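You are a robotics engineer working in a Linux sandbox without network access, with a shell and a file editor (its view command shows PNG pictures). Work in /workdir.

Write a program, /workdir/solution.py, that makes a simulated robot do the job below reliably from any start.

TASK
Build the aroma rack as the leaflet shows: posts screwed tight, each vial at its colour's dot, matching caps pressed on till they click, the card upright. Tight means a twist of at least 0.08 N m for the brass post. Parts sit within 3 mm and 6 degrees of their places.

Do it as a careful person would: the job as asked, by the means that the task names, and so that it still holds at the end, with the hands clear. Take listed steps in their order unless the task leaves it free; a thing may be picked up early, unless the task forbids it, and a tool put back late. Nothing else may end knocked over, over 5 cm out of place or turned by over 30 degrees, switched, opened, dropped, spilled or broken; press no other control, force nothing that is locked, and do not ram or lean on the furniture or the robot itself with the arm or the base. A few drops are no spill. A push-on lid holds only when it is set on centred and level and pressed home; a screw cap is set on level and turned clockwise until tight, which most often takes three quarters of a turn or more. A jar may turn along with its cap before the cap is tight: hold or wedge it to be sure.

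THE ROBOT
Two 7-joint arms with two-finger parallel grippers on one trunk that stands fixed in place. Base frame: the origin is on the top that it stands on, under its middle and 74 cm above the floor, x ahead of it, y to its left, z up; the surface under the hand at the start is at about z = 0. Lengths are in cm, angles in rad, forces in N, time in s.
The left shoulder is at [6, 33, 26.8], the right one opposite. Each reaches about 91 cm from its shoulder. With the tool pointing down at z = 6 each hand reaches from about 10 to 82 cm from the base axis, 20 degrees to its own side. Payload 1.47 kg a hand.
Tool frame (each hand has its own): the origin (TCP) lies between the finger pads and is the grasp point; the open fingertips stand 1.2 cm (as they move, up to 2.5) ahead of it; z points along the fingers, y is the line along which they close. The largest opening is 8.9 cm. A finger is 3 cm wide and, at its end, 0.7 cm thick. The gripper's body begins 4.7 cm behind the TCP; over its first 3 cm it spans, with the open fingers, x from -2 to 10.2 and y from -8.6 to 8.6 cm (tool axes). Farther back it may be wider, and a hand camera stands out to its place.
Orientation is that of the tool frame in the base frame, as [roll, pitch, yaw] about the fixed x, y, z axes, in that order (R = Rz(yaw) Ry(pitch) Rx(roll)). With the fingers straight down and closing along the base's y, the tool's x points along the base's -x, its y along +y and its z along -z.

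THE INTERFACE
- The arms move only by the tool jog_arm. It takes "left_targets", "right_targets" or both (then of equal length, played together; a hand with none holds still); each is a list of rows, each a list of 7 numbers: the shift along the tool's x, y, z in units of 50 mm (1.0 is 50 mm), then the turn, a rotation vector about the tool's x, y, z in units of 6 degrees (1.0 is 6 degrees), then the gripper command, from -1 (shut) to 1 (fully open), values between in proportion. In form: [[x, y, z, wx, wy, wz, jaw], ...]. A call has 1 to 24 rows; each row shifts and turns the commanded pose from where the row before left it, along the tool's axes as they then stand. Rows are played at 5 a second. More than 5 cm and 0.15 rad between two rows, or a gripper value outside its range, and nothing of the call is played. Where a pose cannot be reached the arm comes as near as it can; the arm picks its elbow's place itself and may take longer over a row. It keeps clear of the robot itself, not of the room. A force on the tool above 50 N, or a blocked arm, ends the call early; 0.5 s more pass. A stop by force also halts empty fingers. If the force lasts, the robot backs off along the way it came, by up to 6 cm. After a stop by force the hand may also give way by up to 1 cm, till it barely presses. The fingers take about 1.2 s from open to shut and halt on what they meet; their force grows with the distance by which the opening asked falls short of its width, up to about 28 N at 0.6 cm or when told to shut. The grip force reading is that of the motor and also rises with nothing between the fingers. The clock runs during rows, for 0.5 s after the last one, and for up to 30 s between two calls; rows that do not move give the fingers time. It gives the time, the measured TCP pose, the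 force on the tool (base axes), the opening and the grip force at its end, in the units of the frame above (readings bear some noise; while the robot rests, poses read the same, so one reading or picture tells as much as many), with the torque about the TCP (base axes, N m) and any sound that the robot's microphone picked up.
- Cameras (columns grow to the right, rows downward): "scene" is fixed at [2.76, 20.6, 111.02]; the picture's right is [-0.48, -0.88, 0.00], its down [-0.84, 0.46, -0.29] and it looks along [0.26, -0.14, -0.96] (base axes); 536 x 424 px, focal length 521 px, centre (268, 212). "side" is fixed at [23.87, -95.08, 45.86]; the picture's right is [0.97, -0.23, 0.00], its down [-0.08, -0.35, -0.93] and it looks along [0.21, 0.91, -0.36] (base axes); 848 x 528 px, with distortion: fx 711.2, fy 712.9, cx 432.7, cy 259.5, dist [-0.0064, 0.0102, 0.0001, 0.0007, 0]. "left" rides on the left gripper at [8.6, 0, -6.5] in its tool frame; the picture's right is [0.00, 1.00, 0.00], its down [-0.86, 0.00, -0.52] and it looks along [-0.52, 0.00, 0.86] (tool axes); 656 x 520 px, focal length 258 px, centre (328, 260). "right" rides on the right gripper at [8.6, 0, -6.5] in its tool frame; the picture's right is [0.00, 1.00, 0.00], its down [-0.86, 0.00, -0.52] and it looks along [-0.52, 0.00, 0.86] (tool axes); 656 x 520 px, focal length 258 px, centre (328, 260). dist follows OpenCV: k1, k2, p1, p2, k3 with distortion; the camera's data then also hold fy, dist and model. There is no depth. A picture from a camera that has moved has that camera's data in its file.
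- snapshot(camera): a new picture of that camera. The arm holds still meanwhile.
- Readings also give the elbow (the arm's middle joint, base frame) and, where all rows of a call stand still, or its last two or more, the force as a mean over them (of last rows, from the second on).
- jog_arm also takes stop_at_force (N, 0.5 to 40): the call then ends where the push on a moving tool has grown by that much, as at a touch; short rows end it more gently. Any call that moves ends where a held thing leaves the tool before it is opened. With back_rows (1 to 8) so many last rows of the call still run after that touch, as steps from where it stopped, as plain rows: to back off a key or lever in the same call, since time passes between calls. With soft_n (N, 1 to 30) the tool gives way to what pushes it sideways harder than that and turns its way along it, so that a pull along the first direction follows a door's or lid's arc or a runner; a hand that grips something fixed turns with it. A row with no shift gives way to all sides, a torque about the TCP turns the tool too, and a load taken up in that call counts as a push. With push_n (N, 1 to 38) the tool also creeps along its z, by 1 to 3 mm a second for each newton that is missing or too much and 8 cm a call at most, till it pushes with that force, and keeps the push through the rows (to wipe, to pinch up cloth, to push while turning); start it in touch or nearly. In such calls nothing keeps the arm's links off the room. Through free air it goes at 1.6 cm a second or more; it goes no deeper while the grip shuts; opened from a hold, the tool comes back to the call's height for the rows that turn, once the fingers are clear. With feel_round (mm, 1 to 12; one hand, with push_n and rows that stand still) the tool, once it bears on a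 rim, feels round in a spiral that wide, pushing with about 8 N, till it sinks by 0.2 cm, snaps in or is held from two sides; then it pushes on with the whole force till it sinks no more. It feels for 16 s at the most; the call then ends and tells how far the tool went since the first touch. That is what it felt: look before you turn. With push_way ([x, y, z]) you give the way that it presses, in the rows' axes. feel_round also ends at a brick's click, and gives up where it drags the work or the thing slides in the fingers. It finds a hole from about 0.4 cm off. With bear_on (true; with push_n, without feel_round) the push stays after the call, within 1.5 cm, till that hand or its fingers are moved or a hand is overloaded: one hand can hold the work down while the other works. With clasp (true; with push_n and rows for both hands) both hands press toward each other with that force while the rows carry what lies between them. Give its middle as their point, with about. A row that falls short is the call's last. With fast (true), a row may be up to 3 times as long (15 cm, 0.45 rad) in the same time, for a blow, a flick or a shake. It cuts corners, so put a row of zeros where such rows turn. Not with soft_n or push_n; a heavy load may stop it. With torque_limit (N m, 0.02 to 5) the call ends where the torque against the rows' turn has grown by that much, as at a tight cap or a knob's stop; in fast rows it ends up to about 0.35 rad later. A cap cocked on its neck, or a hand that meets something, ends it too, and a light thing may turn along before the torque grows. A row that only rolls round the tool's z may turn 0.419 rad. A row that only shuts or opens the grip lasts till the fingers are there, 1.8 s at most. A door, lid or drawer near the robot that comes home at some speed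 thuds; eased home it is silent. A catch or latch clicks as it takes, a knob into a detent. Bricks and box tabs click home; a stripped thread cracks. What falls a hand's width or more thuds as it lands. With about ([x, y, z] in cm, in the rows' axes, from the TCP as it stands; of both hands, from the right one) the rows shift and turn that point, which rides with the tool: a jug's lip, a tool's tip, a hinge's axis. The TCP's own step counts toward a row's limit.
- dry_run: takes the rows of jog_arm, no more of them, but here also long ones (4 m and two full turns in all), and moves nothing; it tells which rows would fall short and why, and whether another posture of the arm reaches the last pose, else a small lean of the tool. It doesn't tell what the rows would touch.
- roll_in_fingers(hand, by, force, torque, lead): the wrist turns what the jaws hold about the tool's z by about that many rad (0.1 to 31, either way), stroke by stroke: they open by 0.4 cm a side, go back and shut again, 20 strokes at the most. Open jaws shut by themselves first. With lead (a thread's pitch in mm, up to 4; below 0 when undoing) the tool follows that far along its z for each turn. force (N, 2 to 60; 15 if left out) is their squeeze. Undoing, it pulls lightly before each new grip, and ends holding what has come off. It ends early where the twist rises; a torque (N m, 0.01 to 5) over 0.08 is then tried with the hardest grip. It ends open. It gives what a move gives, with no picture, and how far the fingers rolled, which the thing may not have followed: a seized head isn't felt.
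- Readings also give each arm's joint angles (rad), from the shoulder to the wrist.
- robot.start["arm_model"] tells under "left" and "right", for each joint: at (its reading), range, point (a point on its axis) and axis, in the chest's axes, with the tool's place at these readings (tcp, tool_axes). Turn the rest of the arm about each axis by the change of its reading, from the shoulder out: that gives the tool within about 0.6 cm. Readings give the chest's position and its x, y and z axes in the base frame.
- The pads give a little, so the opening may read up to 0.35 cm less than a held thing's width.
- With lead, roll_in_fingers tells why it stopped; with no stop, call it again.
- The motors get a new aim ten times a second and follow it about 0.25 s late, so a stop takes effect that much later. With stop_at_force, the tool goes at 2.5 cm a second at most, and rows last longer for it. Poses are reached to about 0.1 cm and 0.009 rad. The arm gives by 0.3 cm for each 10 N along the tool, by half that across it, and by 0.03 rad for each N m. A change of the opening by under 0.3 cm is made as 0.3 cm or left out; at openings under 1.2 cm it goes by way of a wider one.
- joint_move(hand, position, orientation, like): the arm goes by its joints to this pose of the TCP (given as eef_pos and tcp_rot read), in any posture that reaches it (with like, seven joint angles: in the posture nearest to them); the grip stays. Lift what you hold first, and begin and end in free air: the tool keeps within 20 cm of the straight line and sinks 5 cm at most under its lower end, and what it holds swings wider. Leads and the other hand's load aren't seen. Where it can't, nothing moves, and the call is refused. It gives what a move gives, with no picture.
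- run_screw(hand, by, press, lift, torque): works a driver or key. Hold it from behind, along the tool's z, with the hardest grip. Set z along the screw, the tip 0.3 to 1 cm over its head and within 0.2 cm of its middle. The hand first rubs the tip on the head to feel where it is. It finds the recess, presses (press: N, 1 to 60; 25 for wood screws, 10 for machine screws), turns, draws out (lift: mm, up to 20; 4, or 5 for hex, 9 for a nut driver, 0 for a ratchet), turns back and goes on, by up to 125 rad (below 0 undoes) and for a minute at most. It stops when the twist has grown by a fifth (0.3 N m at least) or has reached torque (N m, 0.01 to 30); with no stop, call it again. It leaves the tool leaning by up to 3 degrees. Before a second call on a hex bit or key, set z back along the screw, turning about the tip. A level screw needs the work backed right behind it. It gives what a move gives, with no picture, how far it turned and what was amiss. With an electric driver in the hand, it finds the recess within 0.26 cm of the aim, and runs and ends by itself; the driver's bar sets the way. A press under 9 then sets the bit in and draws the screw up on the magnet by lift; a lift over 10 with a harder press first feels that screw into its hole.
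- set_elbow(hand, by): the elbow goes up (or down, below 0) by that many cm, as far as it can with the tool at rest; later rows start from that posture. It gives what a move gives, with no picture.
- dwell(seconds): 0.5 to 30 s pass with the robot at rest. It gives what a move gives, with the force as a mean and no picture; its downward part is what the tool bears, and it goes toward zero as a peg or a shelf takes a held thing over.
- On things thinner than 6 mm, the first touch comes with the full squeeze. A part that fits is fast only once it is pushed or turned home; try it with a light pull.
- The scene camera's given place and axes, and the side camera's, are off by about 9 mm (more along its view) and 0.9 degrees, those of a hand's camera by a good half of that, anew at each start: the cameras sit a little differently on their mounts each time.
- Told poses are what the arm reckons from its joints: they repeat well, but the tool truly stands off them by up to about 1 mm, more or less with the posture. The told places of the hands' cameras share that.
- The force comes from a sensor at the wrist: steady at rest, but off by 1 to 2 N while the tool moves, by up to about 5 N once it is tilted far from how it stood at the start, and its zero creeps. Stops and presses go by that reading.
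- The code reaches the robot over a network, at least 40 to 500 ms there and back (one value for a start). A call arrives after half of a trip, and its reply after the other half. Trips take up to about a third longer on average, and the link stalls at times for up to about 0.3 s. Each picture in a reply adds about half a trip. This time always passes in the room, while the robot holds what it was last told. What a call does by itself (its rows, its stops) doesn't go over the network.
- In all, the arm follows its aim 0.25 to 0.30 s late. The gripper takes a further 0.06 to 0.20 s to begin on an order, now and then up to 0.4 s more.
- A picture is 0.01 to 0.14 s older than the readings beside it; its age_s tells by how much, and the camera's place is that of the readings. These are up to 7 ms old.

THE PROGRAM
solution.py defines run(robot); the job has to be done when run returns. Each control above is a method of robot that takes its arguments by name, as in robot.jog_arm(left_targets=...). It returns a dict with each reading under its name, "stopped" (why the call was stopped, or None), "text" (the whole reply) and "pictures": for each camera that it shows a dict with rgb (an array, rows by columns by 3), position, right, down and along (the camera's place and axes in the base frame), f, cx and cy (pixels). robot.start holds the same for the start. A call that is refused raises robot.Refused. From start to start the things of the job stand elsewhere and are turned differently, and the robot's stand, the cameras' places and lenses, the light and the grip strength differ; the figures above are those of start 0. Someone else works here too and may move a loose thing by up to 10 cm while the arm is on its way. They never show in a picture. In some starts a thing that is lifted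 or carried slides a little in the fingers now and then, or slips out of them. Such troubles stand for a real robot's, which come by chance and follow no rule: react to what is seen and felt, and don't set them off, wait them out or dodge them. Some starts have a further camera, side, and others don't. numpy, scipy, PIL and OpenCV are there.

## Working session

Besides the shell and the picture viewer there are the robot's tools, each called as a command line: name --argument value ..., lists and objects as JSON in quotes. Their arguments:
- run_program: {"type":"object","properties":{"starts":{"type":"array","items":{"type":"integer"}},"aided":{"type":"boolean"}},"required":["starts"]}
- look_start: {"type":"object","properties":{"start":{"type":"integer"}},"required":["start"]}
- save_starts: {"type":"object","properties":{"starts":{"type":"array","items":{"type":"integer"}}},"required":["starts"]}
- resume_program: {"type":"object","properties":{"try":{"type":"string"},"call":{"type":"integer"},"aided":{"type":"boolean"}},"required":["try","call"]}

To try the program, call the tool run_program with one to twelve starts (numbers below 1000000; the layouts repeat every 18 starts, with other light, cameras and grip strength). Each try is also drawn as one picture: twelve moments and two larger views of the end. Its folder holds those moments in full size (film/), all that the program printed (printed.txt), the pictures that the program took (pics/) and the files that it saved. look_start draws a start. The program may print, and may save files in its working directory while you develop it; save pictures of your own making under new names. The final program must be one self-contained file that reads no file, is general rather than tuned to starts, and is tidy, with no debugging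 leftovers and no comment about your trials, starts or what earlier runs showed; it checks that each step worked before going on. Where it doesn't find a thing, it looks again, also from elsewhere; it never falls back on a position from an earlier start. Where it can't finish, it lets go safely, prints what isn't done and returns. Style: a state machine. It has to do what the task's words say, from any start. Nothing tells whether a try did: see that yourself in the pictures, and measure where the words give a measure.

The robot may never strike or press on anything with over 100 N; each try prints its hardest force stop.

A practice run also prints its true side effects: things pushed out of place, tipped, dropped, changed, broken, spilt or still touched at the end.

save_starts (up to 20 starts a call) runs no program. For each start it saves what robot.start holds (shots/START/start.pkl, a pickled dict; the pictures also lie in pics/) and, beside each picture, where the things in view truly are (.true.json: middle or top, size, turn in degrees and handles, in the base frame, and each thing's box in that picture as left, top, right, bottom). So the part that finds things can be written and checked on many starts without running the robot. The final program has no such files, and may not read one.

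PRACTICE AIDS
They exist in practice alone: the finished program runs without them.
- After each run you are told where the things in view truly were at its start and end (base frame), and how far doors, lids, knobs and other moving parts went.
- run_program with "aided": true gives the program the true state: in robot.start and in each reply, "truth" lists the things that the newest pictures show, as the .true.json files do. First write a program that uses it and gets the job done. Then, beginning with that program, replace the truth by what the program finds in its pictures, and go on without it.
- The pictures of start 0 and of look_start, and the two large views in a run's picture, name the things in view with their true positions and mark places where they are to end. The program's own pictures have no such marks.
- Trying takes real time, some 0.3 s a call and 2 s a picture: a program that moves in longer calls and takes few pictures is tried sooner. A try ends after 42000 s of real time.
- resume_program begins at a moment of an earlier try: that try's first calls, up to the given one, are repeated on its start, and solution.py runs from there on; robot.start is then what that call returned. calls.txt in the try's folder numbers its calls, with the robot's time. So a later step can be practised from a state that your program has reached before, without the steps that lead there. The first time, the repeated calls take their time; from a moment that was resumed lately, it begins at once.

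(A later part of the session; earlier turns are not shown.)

run_program --starts '[0]' --aided true

```text
start 0: the program ran to its end; ended at 15 s after 14 calls; force stops 0; side effects: none; picture: runs/002_start0/film.png
truly, at the start (base frame, cm): aroma rack base middle [22.7, 6.3, 2.6], turned 86.0 degrees; holed rail middle [43.6, 14.7, 1.4], turned 56.0 degrees; cherry vial middle [32.0, 32.9, 5.8], turned -91.0 degrees; lemon vial middle [29.2, 39.9, 5.8], turned -91.0 degrees; mint vial middle [39.0, 32.7, 5.8], turned -91.0 degrees; violet vial middle [22.2, 40.1, 5.8], turned -91.0 degrees; pepper vial middle [36.2, 39.8, 5.8], turned -91.0 degrees; key card middle [43.0, -20.3, 5.4], turned -91.0 degrees; brass post middle [19.1, 32.6, 1.7], turned 119.0 degrees; brass post middle [23.6, -17.0, 3.7], turned -91.0 degrees; red vial cap middle [26.2, -29.2, 1.8], turned 84.0 degrees; yellow vial cap middle [31.0, -19.2, 1.8], turned 133.0 degrees; green vial cap middle [35.4, -26.7, 1.8], turned -6.0 degrees; purple vial cap middle [40.0, -14.9, 1.8], turned 88.0 degrees; black vial cap middle [23.0, -22.4, 1.8], turned 154.0 degrees; beige work board middle [34.1, 7.8, 1.6], turned -91.0 degrees
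truly, at the end (base frame, cm): aroma rack base middle [22.7, 6.3, 2.6], turned 86.0 degrees; holed rail middle [43.6, 14.7, 1.4], turned 56.0 degrees; cherry vial middle [32.0, 32.9, 5.8], turned -91.0 degrees; lemon vial middle [29.2, 39.9, 5.8], turned -91.0 degrees; mint vial middle [39.0, 32.7, 5.8], turned -91.0 degrees; violet vial middle [22.2, 40.1, 5.8], turned -91.0 degrees; pepper vial middle [36.2, 39.8, 5.8], turned -91.0 degrees; key card middle [43.0, -20.3, 5.4], turned -91.0 degrees; brass post middle [19.1, 32.6, 1.7], turned 119.0 degrees; brass post middle [23.6, -17.0, 3.7], turned -91.0 degrees; red vial cap middle [26.2, -29.2, 1.8], turned 84.0 degrees; yellow vial cap middle [31.0, -19.2, 1.8], turned 133.0 degrees; green vial cap middle [35.4, -26.7, 1.8], turned -6.0 degrees; purple vial cap middle [40.0, -14.9, 1.8], turned 88.0 degrees; black vial cap middle [23.0, -22.4, 1.8], turned 154.0 degrees; beige work board middle [34.1, 7.8, 1.6], turned -91.0 degrees
, -0.1, -0.3], 'right_mean force': [-0.15, -0.06, -0.29], 'right_ft_torque': [0.01, -0.02, 0.0], 'right_gripper_width': 0.0, 'right_grip_force': 23.0, 'right_joint angles': [0.452, -0.464, 0.143, 2.815, 0.093, 0.787, -2.632], 'right_elbow': [-1.9, -36.0, 55.3], 'chest position': [-0.0, -0.0, 26.81], 'chest axes': [[1.0, 0.0, 0.0], [0.0, 1.0, 0.0], [0.0, 0.0, 1.0]], 'truth': [{'name': 'aroma rack base', 'centre': [22.7, 6.3, 2.6], 'size': [38.0, 7.8, 3.4], 'yaw': 86.0, 'tilt': 0, 'foot_top_z': [0.9, 4.3]}, {'name': 'holed rail', 'centre': [43.6, 14.7, 1.4], 'size': [28.0, 4.0, 0.9], 'yaw': 56.0, 'tilt': 0, 'foot_top_z': [0.9, 1.8]}, {'name': 'cherry vial', 'centre': [32.0, 32.9, 5.8], 'size': [2.4, 2.4, 9.7], 'yaw': -91.0, 'tilt': 0, 'foot_top_z': [0.9, 10.6]}, {'name': 'lemon vial',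 'centre': [29.2, 39.9, 5.8], 'size': [2.4, 2.4, 9.7], 'yaw': -91.0, 'tilt': 0, 'foot_top_z': [0.9, 10.6]}, {'name': 'mint vial', 'centre': [39.0, 32.7, 5.8], 'size': [2.4, 2.4, 9.7], 'yaw': -91.0, 'tilt': 0, 'foot_top_z': [0.9, 10.6]}, {'name': 'violet vial', 'centre': [22.2, 40.1, 5.8], 'size': [2.4, 2.4, 9.7], 'yaw': -91.0, 'tilt': 0, 'foot_top_z': [0.9, 10.6]}, {'name': 'pepper vial', 'centre': [36.2, 39.8, 5.8], 'size': [2.4, 2.4, 9.7], 'yaw': -91.0, 'tilt': 0, 'foot_top_z': [0.9, 10.6]}, {'name': 'key card', 'centre': [43.0, -20.3, 5.4], 'size': [7.0, 0.3, 9.0], 'yaw': -91.0, 'tilt': 0, 'foot_top_z': [0.9, 9.9]}, {'name': 'brass post', 'centre': [19.1, 32.6, 1.7], 'size': [1.6, 1.6, 5.6], 'yaw': 119.0, 'tilt': 90, 'foot_top_z': [0.7, 2.6]}, {'name': 'brass post', 'centre': [23.6, -17.0, 3.7], 'size': [1.6, 1.6, 5.6], 'yaw': -91.0, 'tilt': 0, 'foot_top_z': [0.9, 6.5]}, {'name': 'red vial cap', 'centre': [26.2, -29.2, 1.8], 'size': [2.7, 2.7, 1.8], 'yaw': 84.0, 'tilt': 0, 'foot_top_z': [0.9, 2.8]}, {'name': 'yellow vial cap', 'centre': [31.0, -19.2, 1.8], 'size': [2.7, 2.7, 1.8], 'yaw': 133.0, 'tilt': 0, 'foot_top_z': [0.9, 2.8]}, {'name': 'green vial cap', 'centre': [35.4, -26.7, 1.8], 'size': [2.7, 2.7, 1.8], 'yaw': -6.0, 'tilt': 0, 'foot_top_z': [0.9, 2.8]}, {'name': 'purple vial cap', 'centre': [40.0, -14.9, 1.8], 'size': [2.7, 2.7, 1.8], 'yaw': 88.0, 'tilt': 0, 'foot_top_z': [0.9, 2.8]}, {'name': 'black vial cap', 'centre': [23.0, -22.4, 1.8], 'size': [2.7, 2.7, 1.8], 'yaw': 154.0, 'tilt': 0, 'foot_top_z': [0.9, 2.8]}, {'name': 'beige work board', 'centre': [34.1, 7.8, 1.6], 'size': [80.0, 32.0, 3.1], 'yaw': -91.0, 'tilt': 0, 'foot_top_z': [0.0, 3.1]}], 'pictures': {}}
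```

```bash
cd /workdir; ls -R runs | head -50; cut -c1-700 runs/002_start0/printed.txt | head -90; cat runs/002_start0/calls.txt | cut -c1-200
```

```text
runs:
002_start0

runs/002_start0:
calls.txt
film
film.png
pics
printed.txt
solution.py

runs/002_start0/film:
00_0s.png
01_0s.png
02_5s.png
03_5s.png
04_5s.png
05_5s.png
06_11s.png
07_11s.png
08_11s.png
09_11s.png
10_15s.png
11_15s.png

runs/002_start0/pics:
000_left.json
000_left.png
000_right.json
000_right.png
000_scene.json
000_scene.png
000_side.json
000_side.png
003_right.json
003_right.png
006_right.json
006_right.png
008_right.json
008_right.png
011_right.json
011_right.png
/workdir/runs/002_start0 True 3.13.15 (main, Aug  5 2026, 12:25:43) [GCC 15.3.0] ['Refused', 'start']
dict_keys(['stopped', 'text', 't', 'left_eef_pos', 'left_tcp_rot', 'left_contact_force', 'left_ft_torque', 'left_gripper_width', 'left_grip_force', 'left_joint angles', 'left_elbow', 'right_eef_pos', 'right_tcp_rot', 'right_contact_force', 'right_ft_torque', 'right_gripper_width', 'right_grip_force', 'right_joint angles', 'right_elbow', 'chest position', 'chest axes', 'truth', 'pictures', 'arm_model'])
--- 0.6793429851531982 [35, 30, 30] [] None
t: 1.2
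left_eef_pos: [34.98, 30.02, 29.98]
left_tcp_rot: [-3.14, 0.002, 3.14]
left_contact_force: [0.0, 0.0, 0.2]
left_ft_torque: [0.01, 0.0, 0.0]
left_gripper_width: 8.88
left_grip_force: 0.2
left_joint angles: [0.808, -0.771, -0.499, 2.389, -0.34, 1.463, -2.67]
left_elbow: [-4.01, 47.1, 51.02]
right_eef_pos: [46.17, -3.3, 36.05]
right_tcp_rot: [3.142, 0.0, 3.14]
right_contact_force: [0.0, 0.1, 0.0]
right_ft_torque: [-0.01, 0.0, 0.0]
right_gripper_width: 8.88
right_grip_force: 0.1
right_joint angles: [0.452, 0.084, 0.195, 1.564, -0.016, 1.496, -2.492]
right_elbow: [12.4, -28.8, 55.6]
left joints allow a turn about the tool's z of: [1.571, -6.283]
chest position: [-0.0, -0.0, 26.81]
chest axes: [[1.0, 0.0, 0.0], [0.0, 1.0, 0.0], [0.0, 0.0, 1.0]]
--- 1.0610477924346924 [33, 5, 25] [] None
t: 3.0
left_eef_pos: [35.01, 29.98, 30.01]
left_tcp_rot: [-3.142, 0.0, 3.14]
left_contact_force: [0.0, 0.0, 0.1]
left_ft_torque: [0.01, 0.0, 0.0]
left_gripper_width: 8.88
left_grip_force: 0.0
left_joint angles: [0.81, -0.768, -0.499, 2.388, -0.34, 1.464, -2.669]
left_elbow: [-3.88, 47.1, 51.09]
right_eef_pos: [32.93, 5.0, 24.98]
right_tcp_rot: [-3.14, 0.0, 3.14]
right_contact_force: [-0.1, 0.1, -0.1]
right_ft_torque: [-0.01, -0.02, 0.01]
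right_gripper_width: 8.88
right_grip_force: 0.1
right_joint angles: [0.599, -0.028, 0.351, 2.007, 0.009, 1.161, -2.192]
right_elbow: [8.4, -29.18, 56.21]
right joints allow a turn about the tool's z of: [5.236, -0.873]
chest position: [-0.0, -0.0, 26.81]
chest axes: [[1.0, 0.0, 0.0], [0.0, 1.0, 0.0], [0.0, 0.0, 1.0]]
snap 0.6004486083984375 dict_keys(['stopped', 'text', 'taken', 'truth', 'pictures']) taken
--- 0.975705623626709 [27, -3, 14] [] None
t: 5.2
left_eef_pos: [35.01, 29.97, 30.01]
left_tcp_rot: [-3.142, 0.0, 3.14]
left_contact_force: [0.1, 0.0, 0.2]
left_ft_torque: [0.0, 0.02, 0.0]
left_gripper_width: 8.88
left_grip_force: 0.1
left_joint angles: [0.81, -0.768, -0.499, 2.388, -0.34, 1.464, -2.669]
left_elbow: [-3.88, 47.1, 51.09]
right_eef_pos: [27.09, -3.03, 14.03]
right_tcp_rot: [3.14, 0.0, 3.14]
right_contact_force: [-0.2, 0.0, -0.1]
right_ft_torque: [-0.01, -0.02, 0.0]
right_gripper_width: 8.88
right_grip_force: 0.0
right_joint angles: [0.616, -0.232, 0.339, 2.543, 0.105, 0.819, -2.264]
right_elbow: [3.39, -32.7, 56.49]
right joints allow a turn about the tool's z of: [5.934, -0.873]
chest position: [-0.0, -0.0, 26.81]
chest axes: [[1.0, 0.0, 0.0], [0.0, 1.0, 0.0], [0.0, 0.0, 1.0]]
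snap 0.6986653804779053 dict_keys(['stopped', 'text', 'taken', 'truth', 'pictures']) taken
--- 1.273484468460083 [27, 17, 14] [] None
t: 7.8
left_eef_pos: [35.01, 29.98, 30.01]
left_tcp_rot: [-3.142, 0.0, 3.14]
left_contact_force: [0.1, 0.0, 0.1]
left_ft_torque: [0.0, 0.02, 0.0]
left_gripper_width: 8.88
left_grip_force: 0.1
left_joint angles: [0.81, -0.766, -0.499, 2.388, -0.34, 1.464, -2.669]
left_elbow: [-3.89, 47.0, 51.12]
right_eef_pos: [26.9, 17.06, 13.94]
right_tcp_rot: [-3.138, -0.002, 3.14]
right_contact_force: [-0.1, 0.1, -0.1]
right_ft_torque: [-0.01, -0.01, 0.01]
right_gripper_width: 8.88
right_grip_force: 0.0
right_joint angles: [0.77, 0.368, 0.452, 1.869, -0.194, 0.953, -1.831]
right_elbow: [15.1, -20.99, 52.4]
right joints allow a turn about the tool's z of: [5.061, -1.745]
chest position: [-0.0, -0.0, 26.81]
chest axes: [[1.0, 0.0, 0.0], [0.0, 1.0, 0.0], [0.0, 0.0, 1.0]]
snap 0.780754804611206 dict_keys(['stopped', 'text', 'taken', 'truth', 'pictures']) taken
--- 1.8424882888793945 [30, -17, 12] [] None
1 1.2 s jog_arm
2 3.0 s jog_arm
3 3.4 s snapshot
4 5.2 s jog_arm
5 5.5 s snapshot
6 7.8 s jog_arm
7 8.1 s snapshot
8 11.1 s jog_arm
9 11.5 s snapshot
10 12.0 s dry_run
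11 12.3 s dry_run
12 12.7 s dry_run
13 13.1 s dry_run
14 14.5 s dwell
```

```bash
cd /workdir; grep -A3 "^\[" runs/002_start0/printed.txt | cut -c1-1200 | head -20; python3 -c "
import cv2,numpy as np
ims=[cv2.imread(f'runs/002_start0/pics/{s}_right.png') for s in ('003','006','008','011')]
cv2.imwrite('v/a.png',cv2.resize(np.vstack([np.hstack(ims[:2]),np.hstack(ims[2:])]),None,fx=1.3,fy=1.3,interpolation=cv2.INTER_CUBIC))"; cat runs/002_start0/pics/006_right.json
```

```text
[12, -24, 3] {'stopped': None, 'text': 'right hand would fall short: row 1 (row 1: joint 2, 4 at its end (1 is at the shoulder); short by 7.1 cm and 0.0 rad; no clear posture reaches the last pose from here; it does with the tool turned by [-0.524, 0.0, 0.0] rad about the base axes)', 'right hand would fall short': 'row 1 (row 1: joint 2, 4 at its end (1 is at the shoulder); short by 7.1 cm and 0.0 rad; no clear posture reaches the last pose from here; it does with the tool turned by [-0.524, 0.0, 0.0] rad about the base axes)', 'truth': [{'name': 'aroma rack base', 'centre': [22.7, 6.3, 2.6], 'size': [38.0, 7.8, 3.4], 'yaw': 86.0, 'tilt': 0, 'foot_top_z': [0.9, 4.3]}, {'name': 'holed rail', 'centre': [43.6, 14.7, 1.4], 'size': [28.0, 4.0, 0.9], 'yaw': 56.0, 'tilt': 0, 'foot_top_z': [0.9, 1.8]}, {'name': 'cherry vial', 'centre': [32.0, 32.9, 5.8], 'size': [2.4, 2.4, 9.7], 'yaw': -91.0, 'tilt': 0, 'foot_top_z': [0.9, 10.6]}, {'name': 'lemon vial', 'centre': [29.2, 39.9, 5.8], 'size': [2.4, 2.4, 9.7], 'yaw': -91.0, 'tilt': 0, 'foot_top_z': [0.9, 10.6]}, {'name': 'mint vial', 'centre': [39.0, 32.7, 5.8], 'size': [2.4, 2.4, 9.7], 'yaw': -91.0, 'tilt': 0, 'foot_top_z': [0.9, 10.6]}, {'n
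[15, -28, 3] {'stopped': None, 'text': 'right hand would fall short: row 1 (row 1: joint 2, 4 at its end (1 is at the shoulder); short by 6.9 cm and 0.0 rad; no clear posture reaches the last pose from here; it does with the tool turned by [-0.367, 0.367, 0.0] rad about the base axes)', 'right hand would fall short': 'row 1 (row 1: joint 2, 4 at its end (1 is at the shoulder); short by 6.9 cm and 0.0 rad; no clear posture reaches the last pose from here; it does with the tool turned by [-0.367, 0.367, 0.0] rad about the base axes)', 'truth': [{'name': 'aroma rack base', 'centre': [22.7, 6.3, 2.6], 'size': [38.0, 7.8, 3.4], 'yaw': 86.0, 'tilt': 0, 'foot_top_z': [0.9, 4.3]}, {'name': 'holed rail', 'centre': [43.6, 14.7, 1.4], 'size': [28.0, 4.0, 0.9], 'yaw': 56.0, 'tilt': 0, 'foot_top_z': [0.9, 1.8]}, {'name': 'cherry vial', 'centre': [32.0, 32.9, 5.8], 'size': [2.4, 2.4, 9.7], 'yaw': -91.0, 'tilt': 0, 'foot_top_z': [0.9, 10.6]}, {'name': 'lemon vial', 'centre': [29.2, 39.9, 5.8], 'size': [2.4, 2.4, 9.7], 'yaw': -91.0, 'tilt': 0, 'foot_top_z': [0.9, 10.6]}, {'name': 'mint vial', 'centre': [39.0, 32.7, 5.8], 'size': [2.4, 2.4, 9.7], 'yaw': -91.0, 'tilt': 0, 'foot_top_z': [0.9, 10.6]},
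[20, -30, 3] {'stopped': None, 'text': 'right hand would fall short: row 1 (row 1: joint 4 at its end (1 is at the shoulder); short by 4.3 cm and 0.0 rad; no clear posture reaches the last pose from here; it does with the tool turned by [-0.367, 0.367, 0.0] rad about the base axes)', 'right hand would fall short': 'row 1 (row 1: joint 4 at its end (1 is at the shoulder); short by 4.3 cm and 0.0 rad; no clear posture reaches the last pose from here; it does with the tool turned by [-0.367, 0.367, 0.0] rad about the base axes)', 'truth': [{'name': 'aroma rack base', 'centre': [22.7, 6.3, 2.6], 'size': [38.0, 7.8, 3.4], 'yaw': 86.0, 'tilt': 0, 'foot_top_z': [0.9, 4.3]}, {'name': 'holed rail', 'centre': [43.6, 14.7, 1.4], 'size': [28.0, 4.0, 0.9], 'yaw': 56.0, 'tilt': 0, 'foot_top_z': [0.9, 1.8]}, {'name': 'cherry vial', 'centre': [32.0, 32.9, 5.8], 'size': [2.4, 2.4, 9.7], 'yaw': -91.0, 'tilt': 0, 'foot_top_z': [0.9, 10.6]}, {'name': 'lemon vial', 'centre': [29.2, 39.9, 5.8], 'size': [2.4, 2.4, 9.7], 'yaw': -91.0, 'tilt': 0, 'foot_top_z': [0.9, 10.6]}, {'name': 'mint vial', 'centre': [39.0, 32.7, 5.8], 'size': [2.4, 2.4, 9.7], 'yaw': -91.0, 'tilt': 0, 'foot_top_z': [0.9, 10.6]}, {'nam
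[9, 24, 3] {'stopped': None, 'text': "right hand would fall short: row 1 (row 1: the arm would meet the robot's body; short by 3.1 cm and 0.0 rad; no clear posture reaches the last pose from here)", 'right hand would fall short': "row 1 (row 1: the arm would meet the robot's body; short by 3.1 cm and 0.0 rad; no clear posture reaches the last pose from here)", 'truth': [{'name': 'aroma rack base', 'centre': [22.7, 6.3, 2.6], 'size': [38.0, 7.8, 3.4], 'yaw': 86.0, 'tilt': 0, 'foot_top_z': [0.9, 4.3]}, {'name': 'holed rail', 'centre': [43.6, 14.7, 1.4], 'size': [28.0, 4.0, 0.9], 'yaw': 56.0, 'tilt': 0, 'foot_top_z': [0.9, 1.8]}, {'name': 'cherry vial', 'centre': [32.0, 32.9, 5.8], 'size': [2.4, 2.4, 9.7], 'yaw': -91.0, 'tilt': 0, 'foot_top_z': [0.9, 10.6]}, {'name': 'lemon vial', 'centre': [29.2, 39.9, 5.8], 'size': [2.4, 2.4, 9.7], 'yaw': -91.0, 'tilt': 0, 'foot_top_z': [0.9, 10.6]}, {'name': 'mint vial', 'centre': [39.0, 32.7, 5.8], 'size': [2.4, 2.4, 9.7], 'yaw': -91.0, 'tilt': 0, 'foot_top_z': [0.9, 10.6]}, {'name': 'violet vial', 'centre': [22.2, 40.1, 5.8], 'size': [2.4, 2.4, 9.7], 'yaw': -91.0, 'tilt': 0, 'foot_top_z': [0.9, 10.6]}, {'name': 'pepper vial', 'centre': [36.2, 39.
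{'stopped': None, 'text': 't: 14.5\nleft_eef_pos: [35.03, 29.98, 30.01]\nleft_tcp_rot: [-3.142, 0.0, 3.14]\nleft_contact_force: [0.0, -0.1, 0.3]\nleft_mean force: [0.06, 0.0, 0.19]\nleft_ft_torque: [0.01, 0.01, 0.0]\nleft_gripper_width: 8.88\nleft_grip_force: 0.1\nleft_joint angles: [0.81, -0.766, -0.499, 2.388, -0.34, 1.464, -2.669]\nleft_elbow: [-3.89, 47.0, 51.12]\nright_eef_pos: [30.2, -16.96, 11.95]\nright_tcp_rot: [3.14, 0.0, -3.136]\nright_contact_force: [-0.2, -0.1, -0.3]\nright_mean force: [-0.15, -0.06, -0.29]\nright_ft_torque: [0.01, -0.02, 0.0]\nright_gripper_width: 0.0\nright_grip_force: 23.0\nright_joint angles: [0.452, -0.464, 0.143, 2.815, 0.093, 0.787, -2.632]\nright_elbow: [-1.9, -36.0, 55.3]\nchest position: [-0.0, -0.0, 26.81]\nchest axes: [[1.0, 0.0, 0.0], [0.0, 1.0, 0.0], [0.0, 0.0, 1.0]]', 't': 14.5, 'left_eef_pos': [35.03, 29.98, 30.01], 'left_tcp_rot': [-3.142, 0.0, 3.14], 'left_contact_force': [0.0, -0.1, 0.3], 'left_mean force': [0.06, 0.0, 0.19], 'left_ft_torque': [0.01, 0.01, 0.0], 'left_gripper_width': 8.88, 'left_grip_force': 0.1, 'left_joint angles': [0.81, -0.766, -0.499, 2.388, -0.34, 1.464, -2.669], 'left_elbow': [-3.89, 47.0, 51.12], 'right_eef_p
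{"position": [18.46, -3.0, 20.55], "right": [0.0022, 1.0, 0.0008], "down": [0.8564, -0.0023, 0.5163], "along": [0.5163, -0.0004, -0.8564], "f": 258.1, "cx": 328.0, "cy": 260.0, "age_s": 0.027}
```

View /workdir/v/a.png

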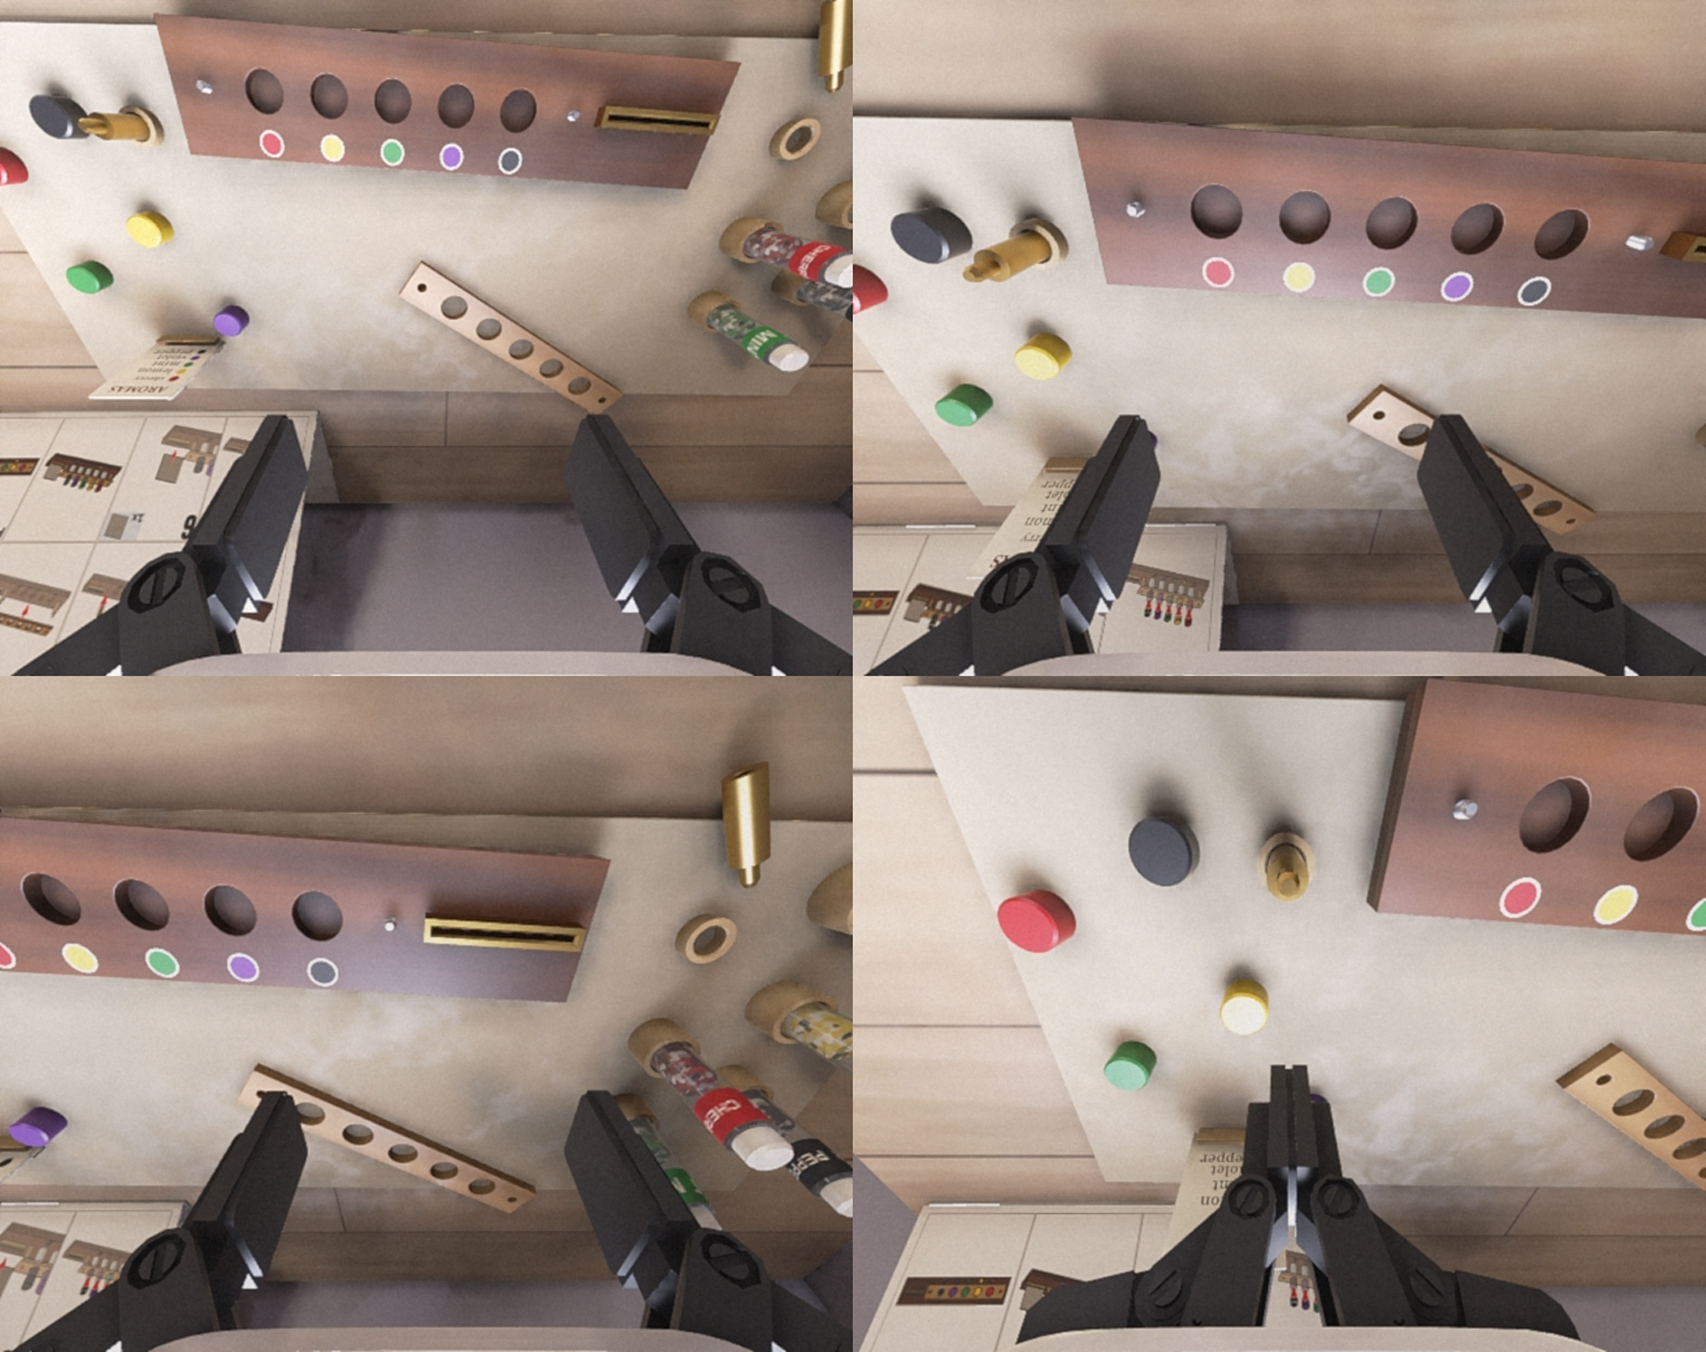

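```bash
cd /workdir; mkdir -p dev; cat > dev/probe.py <<'EOF'
import numpy as np, os, sys, time, pickle
from scipy.spatial.transform import Rotation as Rot
def pose(r, h):
    return np.array(r[h+'_eef_pos']), Rot.from_euler('xyz', r[h+'_tcp_rot']).as_matrix()
def down(yaw, pitch=0, roll=0):
    return Rot.from_euler('z', yaw,degrees=True).as_matrix() @ np.diag([1.,-1,-1]) @ Rot.from_euler('y', pitch,degrees=True).as_matrix()@ Rot.from_euler('x', roll,degrees=True).as_matrix()
def rows_to(p0,R0,p1,R1,jaw,step=4.0):
    w=Rot.from_matrix(R0.T@R1).as_rotvec()
    n=int(max(1,np.ceil(np.linalg.norm(p1-p0)/step),np.ceil(np.linalg.norm(w)/0.14)))
    rows=[];R=R0
    for i in range(n):
        rows.append(list(R.T@(p1-p0)/n/5)+list(w/n/np.radians(6))+[jaw])
        R=R@Rot.from_rotvec(w/n).as_matrix()
    return rows
class P:
    def __init__(s,robot):
        s.robot=robot; s.r=robot.start; s.cmd={h:pose(s.r,h) for h in('left','right')}; s.jaw={'left':1,'right':1}; s.log=[]
    def go(s,h,p,R,jaw=None,settle=2,step=4.0,**k):
        if jaw is not None: s.jaw[h]=jaw
        jaw=s.jaw[h]
        p=np.array(p,float)
        rows=rows_to(*s.cmd[h],p,R,jaw,step)+[[0]*6+[jaw]]*settle
        for i in range(0,len(rows),24):
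            s.r=s.robot.jog_arm(**{h+'_targets':rows[i:i+24]},**k)
            if s.r['stopped']: break
        s.cmd[h]=(p,R)
        s.show(h,p,R)
    def show(s,h,p=None,R=None):
        pm,Rm=pose(s.r,h)
        if p is None: p,R=s.cmd[h]
        extra=[l for l in s.r['text'].split('\n') if not l.startswith(('t:','left_','right_','chest','left joints','right joints'))]
        print(s.r['t'],h,p.round(2),'err',(pm-p).round(2),Rot.from_matrix(Rm@R.T).as_rotvec().round(3),'w',s.r[h+'_gripper_width'],s.r[h+'_grip_force'],'F',s.r[h+'_contact_force'],s.r['stopped'],extra)
    def snap(s,c,tag=''):
        r=s.robot.snapshot(camera=c)
        s.log.append(dict(cam=c,tag=tag,pic=r['pictures'][c],state={k:v for k,v in s.r.items() if k not in('pictures','text')},truth=r.get('truth')))
    def save(s):
        pickle.dump(s.log,open('log.pkl','wb'))
EOF
cat > solution.py <<'EOF'
import sys; sys.path.insert(0,'/workdir/dev')
from probe import *
def run(robot):
    s=P(robot)
    s.go('right',[35,-20,35],down(180))
    s.go('left',[35,30,30],down(180))
    # gripper geometry: left camera looks at the right gripper
    s.go('right',[35,-2,22],down(180))
    s.go('left',[35,20,25],down(270,59))
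    for w in (8.9,6,4,2.6,1.6,0):
        s.go('right',[35,-2,22],down(180),w/4.45-1,settle=8)
        if w in (8.9,2.6): s.snap('left',f'gside{w}')
        s.snap('right',f'fing{w}')
    s.go('right',[35,-2,22],down(270),1)
    for w in (8.9,4,2.6,0):
        s.go('right',[35,-2,22],down(270),w/4.45-1,settle=8)
        s.snap('left',f'gfront{w}')
    s.go('left',[35,35,35],down(270))
    s.go('left',[35,40,40],down(180))
    s.go('right',[33,0,20],down(180),-1)
    # touch the board
    s.go('right',[33,0,5],down(180))
    s.go('right',[33,0,2],down(180),step=0.25,stop_at_force=3,settle=0)
    s.r=robot.dwell(seconds=0.5); s.show('right')
    s.r=robot.jog_arm(right_targets=[[0,0,0,0,0,0,-1]]*3); s.show('right')
    s.r=robot.jog_arm(right_targets=[[0,0,0.02,0,0,0,-1]]+[[0,0,0,0,0,0,-1]]*2); s.show('right')
    s.r=robot.jog_arm(right_targets=[[0,0,0.02,0,0,0,-1]]+[[0,0,0,0,0,0,-1]]*2); s.show('right')
    s.r=robot.jog_arm(right_targets=[[0,0,0.02,0,0,0,-1]]+[[0,0,0,0,0,0,-1]]*2); s.show('right')
    s.r=robot.jog_arm(right_targets=[[0,0,0,0,0,0,-1]]*3); s.show('right')
    s.r=robot.jog_arm(right_targets=[[0,0,-0.2,0,0,0,-1]]+[[0,0,0,0,0,0,-1]]*2); s.show('right')
    s.cmd['right']=pose(s.r,'right')
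    s.go('right',[33,0,15],down(180),1)
    # views for geometry
    for p,y,pt in [([30,5,16],180,0),([33,5,18],180,-31),([25,2,16],230,0),([24,-2,16],280,0),([22,3,14],340,0),([24,5,16],300,-20),([26,8,16],220,15),([30,18,13],180,-15),([28,-5,9],180,0),([28,12,9],180,0),([48,14,12],180,-25),([33,-20,14],180,0),([30,-14,9],180,30),([38,-20,15],180,10)]:
        s.go('right',p,down(y,pt),settle=3)
        s.snap('right','geo')
    s.go('right',[35,-25,35],down(180))
    for p,y,pt in [([33,30,20],180,0),([35,25,16],230,10),([30,22,14],270,25),([27,30,18],180,-25)]:
        s.go('left',p,down(y,pt),settle=3)
        s.snap('left','geo')
    s.save()
EOF
```

```text
(no output)
```

run_program --starts '[0]'

```text
start 0: the program ran to its end; ended at 140 s after 77 calls; force stops 0; side effects: none; picture: runs/003_start0/film.png
truly, at the start (base frame, cm): aroma rack base middle [22.7, 6.3, 2.6], turned 86.0 degrees; holed rail middle [43.6, 14.7, 1.4], turned 56.0 degrees; cherry vial middle [32.0, 32.9, 5.8], turned -91.0 degrees; lemon vial middle [29.2, 39.9, 5.8], turned -91.0 degrees; mint vial middle [39.0, 32.7, 5.8], turned -91.0 degrees; violet vial middle [22.2, 40.1, 5.8], turned -91.0 degrees; pepper vial middle [36.2, 39.8, 5.8], turned -91.0 degrees; key card middle [43.0, -20.3, 5.4], turned -91.0 degrees; brass post middle [19.1, 32.6, 1.7], turned 119.0 degrees; brass post middle [23.6, -17.0, 3.7], turned -91.0 degrees; red vial cap middle [26.2, -29.2, 1.8], turned 84.0 degrees; yellow vial cap middle [31.0, -19.2, 1.8], turned 133.0 degrees; green vial cap middle [35.4, -26.7, 1.8], turned -6.0 degrees; purple vial cap middle [40.0, -14.9, 1.8], turned 88.0 degrees; black vial cap middle [23.0, -22.4, 1.8], turned 154.0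 degrees; beige work board middle [34.1, 7.8, 1.6], turned -91.0 degrees
truly, at the end (base frame, cm): aroma rack base middle [22.7, 6.3, 2.6], turned 86.0 degrees; holed rail middle [43.6, 14.7, 1.4], turned 56.0 degrees; cherry vial middle [32.0, 32.9, 5.8], turned -91.0 degrees; lemon vial middle [29.2, 39.9, 5.8], turned -91.0 degrees; mint vial middle [39.0, 32.8, 5.8], turned -91.0 degrees; violet vial middle [22.2, 40.1, 5.8], turned -91.0 degrees; pepper vial middle [36.2, 39.8, 5.8], turned -91.0 degrees; key card middle [43.0, -20.3, 5.4], turned -91.0 degrees; brass post middle [19.1, 32.6, 1.7], turned 119.0 degrees; brass post middle [23.6, -17.0, 3.7], turned -91.0 degrees; red vial cap middle [26.2, -29.2, 1.8], turned 84.0 degrees; yellow vial cap middle [31.0, -19.2, 1.8], turned 133.0 degrees; green vial cap middle [35.4, -26.7, 1.8], turned -6.0 degrees; purple vial cap middle [40.0, -14.9, 1.8], turned 88.0 degrees; black vial cap middle [23.0, -22.4, 1.8], turned 154.0 degrees; beige work board middle [34.1, 7.8, 1.6], turned -91.0 degrees
15.] err [ 0.04 -0.02  0.03] [-0.001 -0.002  0.002] w 8.88 0.1 F [0.2, 0.0, 0.2] None []
80.9 right [30.  5. 16.] err [0.04 0.   0.03] [-0.001 -0.002  0.002] w 8.88 0.2 F [0.3, -0.3, 0.3] None []
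83.8 right [33.  5. 18.] err [0.06 0.01 0.02] [0.001 0.003 0.   ] w 8.88 0.0 F [0.2, -0.4, 0.1] None []
87.4 right [25.  2. 16.] err [ 0.   -0.06 -0.01] [0.001 0.001 0.002] w 8.88 0.2 F [0.4, 0.0, 0.2] None []
90.8 right [24. -2. 16.] err [ 0.06 -0.06 -0.01] [ 0.005 -0.001  0.002] w 8.88 0.1 F [0.2, -0.3, 0.3] None []
92.7 right [22.  3. 14.] err [ 1.4  -3.55  1.46] [ 0.002  0.008 -0.747] w 8.88 0.2 F [0.5, 0.0, 0.1] None ['right hand out of reach, approached as far as the arm can: row 3 (row 3: joint 2, 7 at its end (1 is at the shoulder); short by 0.5 cm and 0.087 rad)']
96.0 right [24.  5. 16.] err [ 2.16 -5.51  1.45] [ 0.002  0.002 -0.746] w 8.88 0.0 F [0.4, -0.1, 0.0] None []
100.3 right [26.  8. 16.] err [ 3.67 -7.6   1.46] [ 0.003 -0.003 -0.749] w 8.88 0.1 F [0.2, -0.2, 0.1] None []
103.7 right [30. 18. 13.] err [  9.45 -13.     1.5 ] [ 0.001  0.002 -0.747] w 8.88 0.2 F [0.4, -0.1, 0.2] None []
107.0 right [28. -5.  9.] err [-5.67 -5.46  1.48] [-0.     0.    -0.748] w 8.88 0.0 F [0.4, -0.2, 0.2] None []
110.0 right [28. 12.  9.] err [  5.91 -10.06   1.43] [ 0.002 -0.001 -0.748] w 8.88 0.0 F [0.2, -0.1, 0.1] None []
113.1 right [48. 14. 12.] err [  1.94 -24.19   1.47] [ 0.002 -0.005 -0.747] w 8.88 0.1 F [0.3, -0.1, 0.0] None []
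116.6 right [ 33. -20.  14.] err [-15.48  -4.21   1.32] [-0.005 -0.026 -0.748] w 8.88 0.0 F [0.6, -0.1, -0.3] None ["right hand out of reach, approached as far as the arm can: row 10 (row 10: the arm would meet the robot's body; short by 1.9 cm and 0.017 rad)"]
119.3 right [ 30. -14.   9.] err [-10.48  -3.84   1.3 ] [-0.009 -0.02  -0.75 ] w 8.88 0.1 F [0.3, -0.3, 0.0] None []
121.9 right [ 38. -20.  15.] err [-16.86  -7.56   1.44] [-0.007 -0.02  -0.747] w 8.88 0.2 F [0.2, -0.3, 0.0] None []
126.0 right [ 35. -25.  35.] err [-19.72  -3.89   1.43] [-0.009 -0.019 -0.748] w 8.88 0.0 F [0.4, -0.2, 0.2] None []
128.7 left [33. 30. 20.] err [-0.1  -0.11  0.1 ] [-0.006  0.002  0.002] w 8.88 0.1 F [0.0, 0.2, 0.2] None []
132.1 left [35. 25. 16.] err [-0.03 -0.15  0.12] [-0.008  0.002  0.001] w 8.88 0.0 F [0.0, 0.3, 0.0] None []
135.2 left [30. 22. 14.] err [-0.01 -0.15  0.13] [-0.004  0.003  0.   ] w 8.88 0.0 F [-0.2, 0.3, 0.1] None []
139.8 left [27. 30. 18.] err [-0.03 -0.12  0.14] [-0.008  0.001  0.005] w 8.88 0.2 F [0.0, 0.1, 0.3] None []
```

```bash
cd /workdir; head -32 runs/003_start0/printed.txt | cut -c1-330; python3 -c "
import cv2,numpy as np,pickle
L=pickle.load(open('runs/003_start0/log.pkl','rb'))
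print([(i,l['cam'],l['tag']) for i,l in enumerate(L)])
ims=[l['pic']['rgb'][:,:,::-1] for l in L if l['tag'] in('gside8.9','gside2.6','gfront8.9','gfront2.6')]
cv2.imwrite('v/a.png',cv2.resize(np.vstack([np.hstack(ims[:2]),np.hstack(ims[2:])]),None,fx=1.2,fy=1.2,interpolation=cv2.INTER_CUBIC))"
```

```text
2.4 right [ 35. -20.  35.] err [ 0.01  0.   -0.02] [-0.     0.002 -0.002] w 8.88 0.1 F [0.0, 0.0, -0.1] None []
4.1 left [35. 30. 30.] err [-0.03  0.02 -0.03] [ 0.    -0.    -0.002] w 8.88 0.0 F [0.0, -0.1, 0.1] None []
6.6 right [35. -2. 22.] err [-0.03 -0.01 -0.06] [-0.     0.    -0.002] w 8.88 0.1 F [-0.1, 0.2, 0.2] None []
10.5 left [35. 20. 25.] err [-0.05  0.04 -0.02] [-0.003 -0.     0.002] w 8.88 0.1 F [-0.2, 0.3, 0.5] None []
13.2 right [35. -2. 22.] err [-0.03 -0.04 -0.04] [-0.     0.    -0.002] w 8.88 0.1 F [-0.1, 0.1, 0.2] None []
17.6 right [35. -2. 22.] err [-0.03 -0.04 -0.05] [-0.     0.    -0.002] w 6.01 0.1 F [-0.2, 0.0, 0.2] None []
21.2 right [35. -2. 22.] err [-0.03 -0.04 -0.05] [-0.     0.    -0.002] w 3.99 0.0 F [-0.1, 0.2, 0.0] None []
24.8 right [35. -2. 22.] err [-0.03 -0.04 -0.06] [-0.     0.    -0.002] w 2.61 0.1 F [-0.2, 0.1, 0.0] None []
28.8 right [35. -2. 22.] err [-0.03 -0.04 -0.06] [-0.     0.    -0.002] w 1.58 0.1 F [-0.1, 0.0, 0.2] None []
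32.4 right [35. -2. 22.] err [-0.03 -0.04 -0.06] [-0.     0.    -0.002] w 0.0 22.5 F [-0.1, 0.0, 0.1] None []
37.0 right [35. -2. 22.] err [-0.02 -0.02 -0.08] [-0.     0.002  0.002] w 8.88 0.0 F [-0.2, 0.0, -0.2] None []
39.7 right [35. -2. 22.] err [ 0.02 -0.04 -0.06] [-0.002  0.002  0.002] w 8.88 0.0 F [-0.1, 0.0, 0.0] None []
43.7 right [35. -2. 22.] err [ 0.02 -0.04 -0.07] [-0.002  0.002  0.002] w 3.99 0.1 F [0.0, -0.1, 0.1] None []
47.4 right [35. -2. 22.] err [ 0.02 -0.04 -0.07] [-0.002  0.002  0.002] w 2.61 0.0 F [0.0, 0.0, 0.1] None []
51.2 right [35. -2. 22.] err [ 0.01 -0.04 -0.07] [-0.     0.002  0.002] w 0.0 21.0 F [0.1, -0.1, 0.1] None []
54.7 left [35. 35. 35.] err [-0.05  0.02  0.06] [ 0.001 -0.     0.004] w 8.88 0.0 F [0.0, -0.1, 0.1] None []
58.4 left [35. 40. 40.] err [-0.04  0.01  0.02] [-0.007  0.002  0.002] w 8.88 0.0 F [-0.2, 0.1, -0.2] None []
62.1 right [33.  0. 20.] err [ 0.02 -0.06 -0.08] [-0.002  0.    -0.002] w 0.0 21.4 F [0.2, -0.1, -0.1] None []
64.1 right [33.  0.  5.] err [-0.06 -0.01 -0.11] [-0.002 -0.     0.001] w 0.0 21.3 F [0.1, -0.1, 0.0] None []
66.6 right [33.  0.  2.] err [-0.01 -0.08  1.31] [-0.002  0.    -0.002] w 0.0 21.3 F [0.0, 0.1, 0.6] stopped in row 8 (right hand): the force on the tool changed by as much as was asked; the commanded pose now lies on the row's line, as far along as the tool got ["stopped in row 8 (right hand): the force on the tool changed by a
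67.9 right [33.  0.  2.] err [ 0.   -0.08  1.31] [-0.002  0.    -0.002] w 0.0 21.1 F [0.1, 0.1, 0.1] None []
69.5 right [33.  0.  2.] err [ 0.   -0.08  1.31] [-0.002  0.    -0.002] w 0.0 21.1 F [0.1, 0.1, 0.2] None []
71.0 right [33.  0.  2.] err [ 0.   -0.08  1.31] [-0.002  0.    -0.002] w 0.0 21.6 F [-0.1, -0.9, 2.5] None []
72.5 right [33.  0.  2.] err [ 0.   -0.08  1.31] [-0.002  0.    -0.002] w 0.0 21.4 F [-0.4, -2.0, 5.1] None []
74.1 right [33.  0.  2.] err [ 0.   -0.08  1.31] [-0.002  0.    -0.002] w 0.0 22.4 F [-0.8, -3.0, 7.5] None []
75.6 right [33.  0.  2.] err [ 0.   -0.08  1.31] [-0.002 -0.     0.001] w 0.0 22.2 F [-0.7, -3.0, 7.4] None []
77.2 right [33.  0.  2.] err [-0.07 -0.04  2.03] [-0.002 -0.     0.001] w 0.0 21.6 F [0.3, -0.1, -0.1] None []
79.0 right [33.  0. 15.] err [ 0.04 -0.02  0.03] [-0.001 -0.002  0.002] w 8.88 0.1 F [0.2, 0.0, 0.2] None []
80.9 right [30.  5. 16.] err [0.04 0.   0.03] [-0.001 -0.002  0.002] w 8.88 0.2 F [0.3, -0.3, 0.3] None []
83.8 right [33.  5. 18.] err [0.06 0.01 0.02] [0.001 0.003 0.   ] w 8.88 0.0 F [0.2, -0.4, 0.1] None []
87.4 right [25.  2. 16.] err [ 0.   -0.06 -0.01] [0.001 0.001 0.002] w 8.88 0.2 F [0.4, 0.0, 0.2] None []
90.8 right [24. -2. 16.] err [ 0.06 -0.06 -0.01] [ 0.005 -0.001  0.002] w 8.88 0.1 F [0.2, -0.3, 0.3] None []
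[(0, 'left', 'gside8.9'), (1, 'right', 'fing8.9'), (2, 'right', 'fing6'), (3, 'right', 'fing4'), (4, 'left', 'gside2.6'), (5, 'right', 'fing2.6'), (6, 'right', 'fing1.6'), (7, 'right', 'fing0'), (8, 'left', 'gfront8.9'), (9, 'left', 'gfront4'), (10, 'left', 'gfront2.6'), (11, 'left', 'gfront0'), (12, 'right', 'geo'), (13, 'right', 'geo'), (14, 'right', 'geo'), (15, 'right', 'geo'), (16, 'right', 'geo'), (17, 'right', 'geo'), (18, 'right', 'geo'), (19, 'right', 'geo'), (20, 'right', 'geo'), (21, 'right', 'geo'), (22, 'right', 'geo'), (23, 'right', 'geo'), (24, 'right', 'geo'), (25, 'right', 'geo'), (26, 'left', 'geo'), (27, 'left', 'geo'), (28, 'left', 'geo'), (29, 'left', 'geo')]
```

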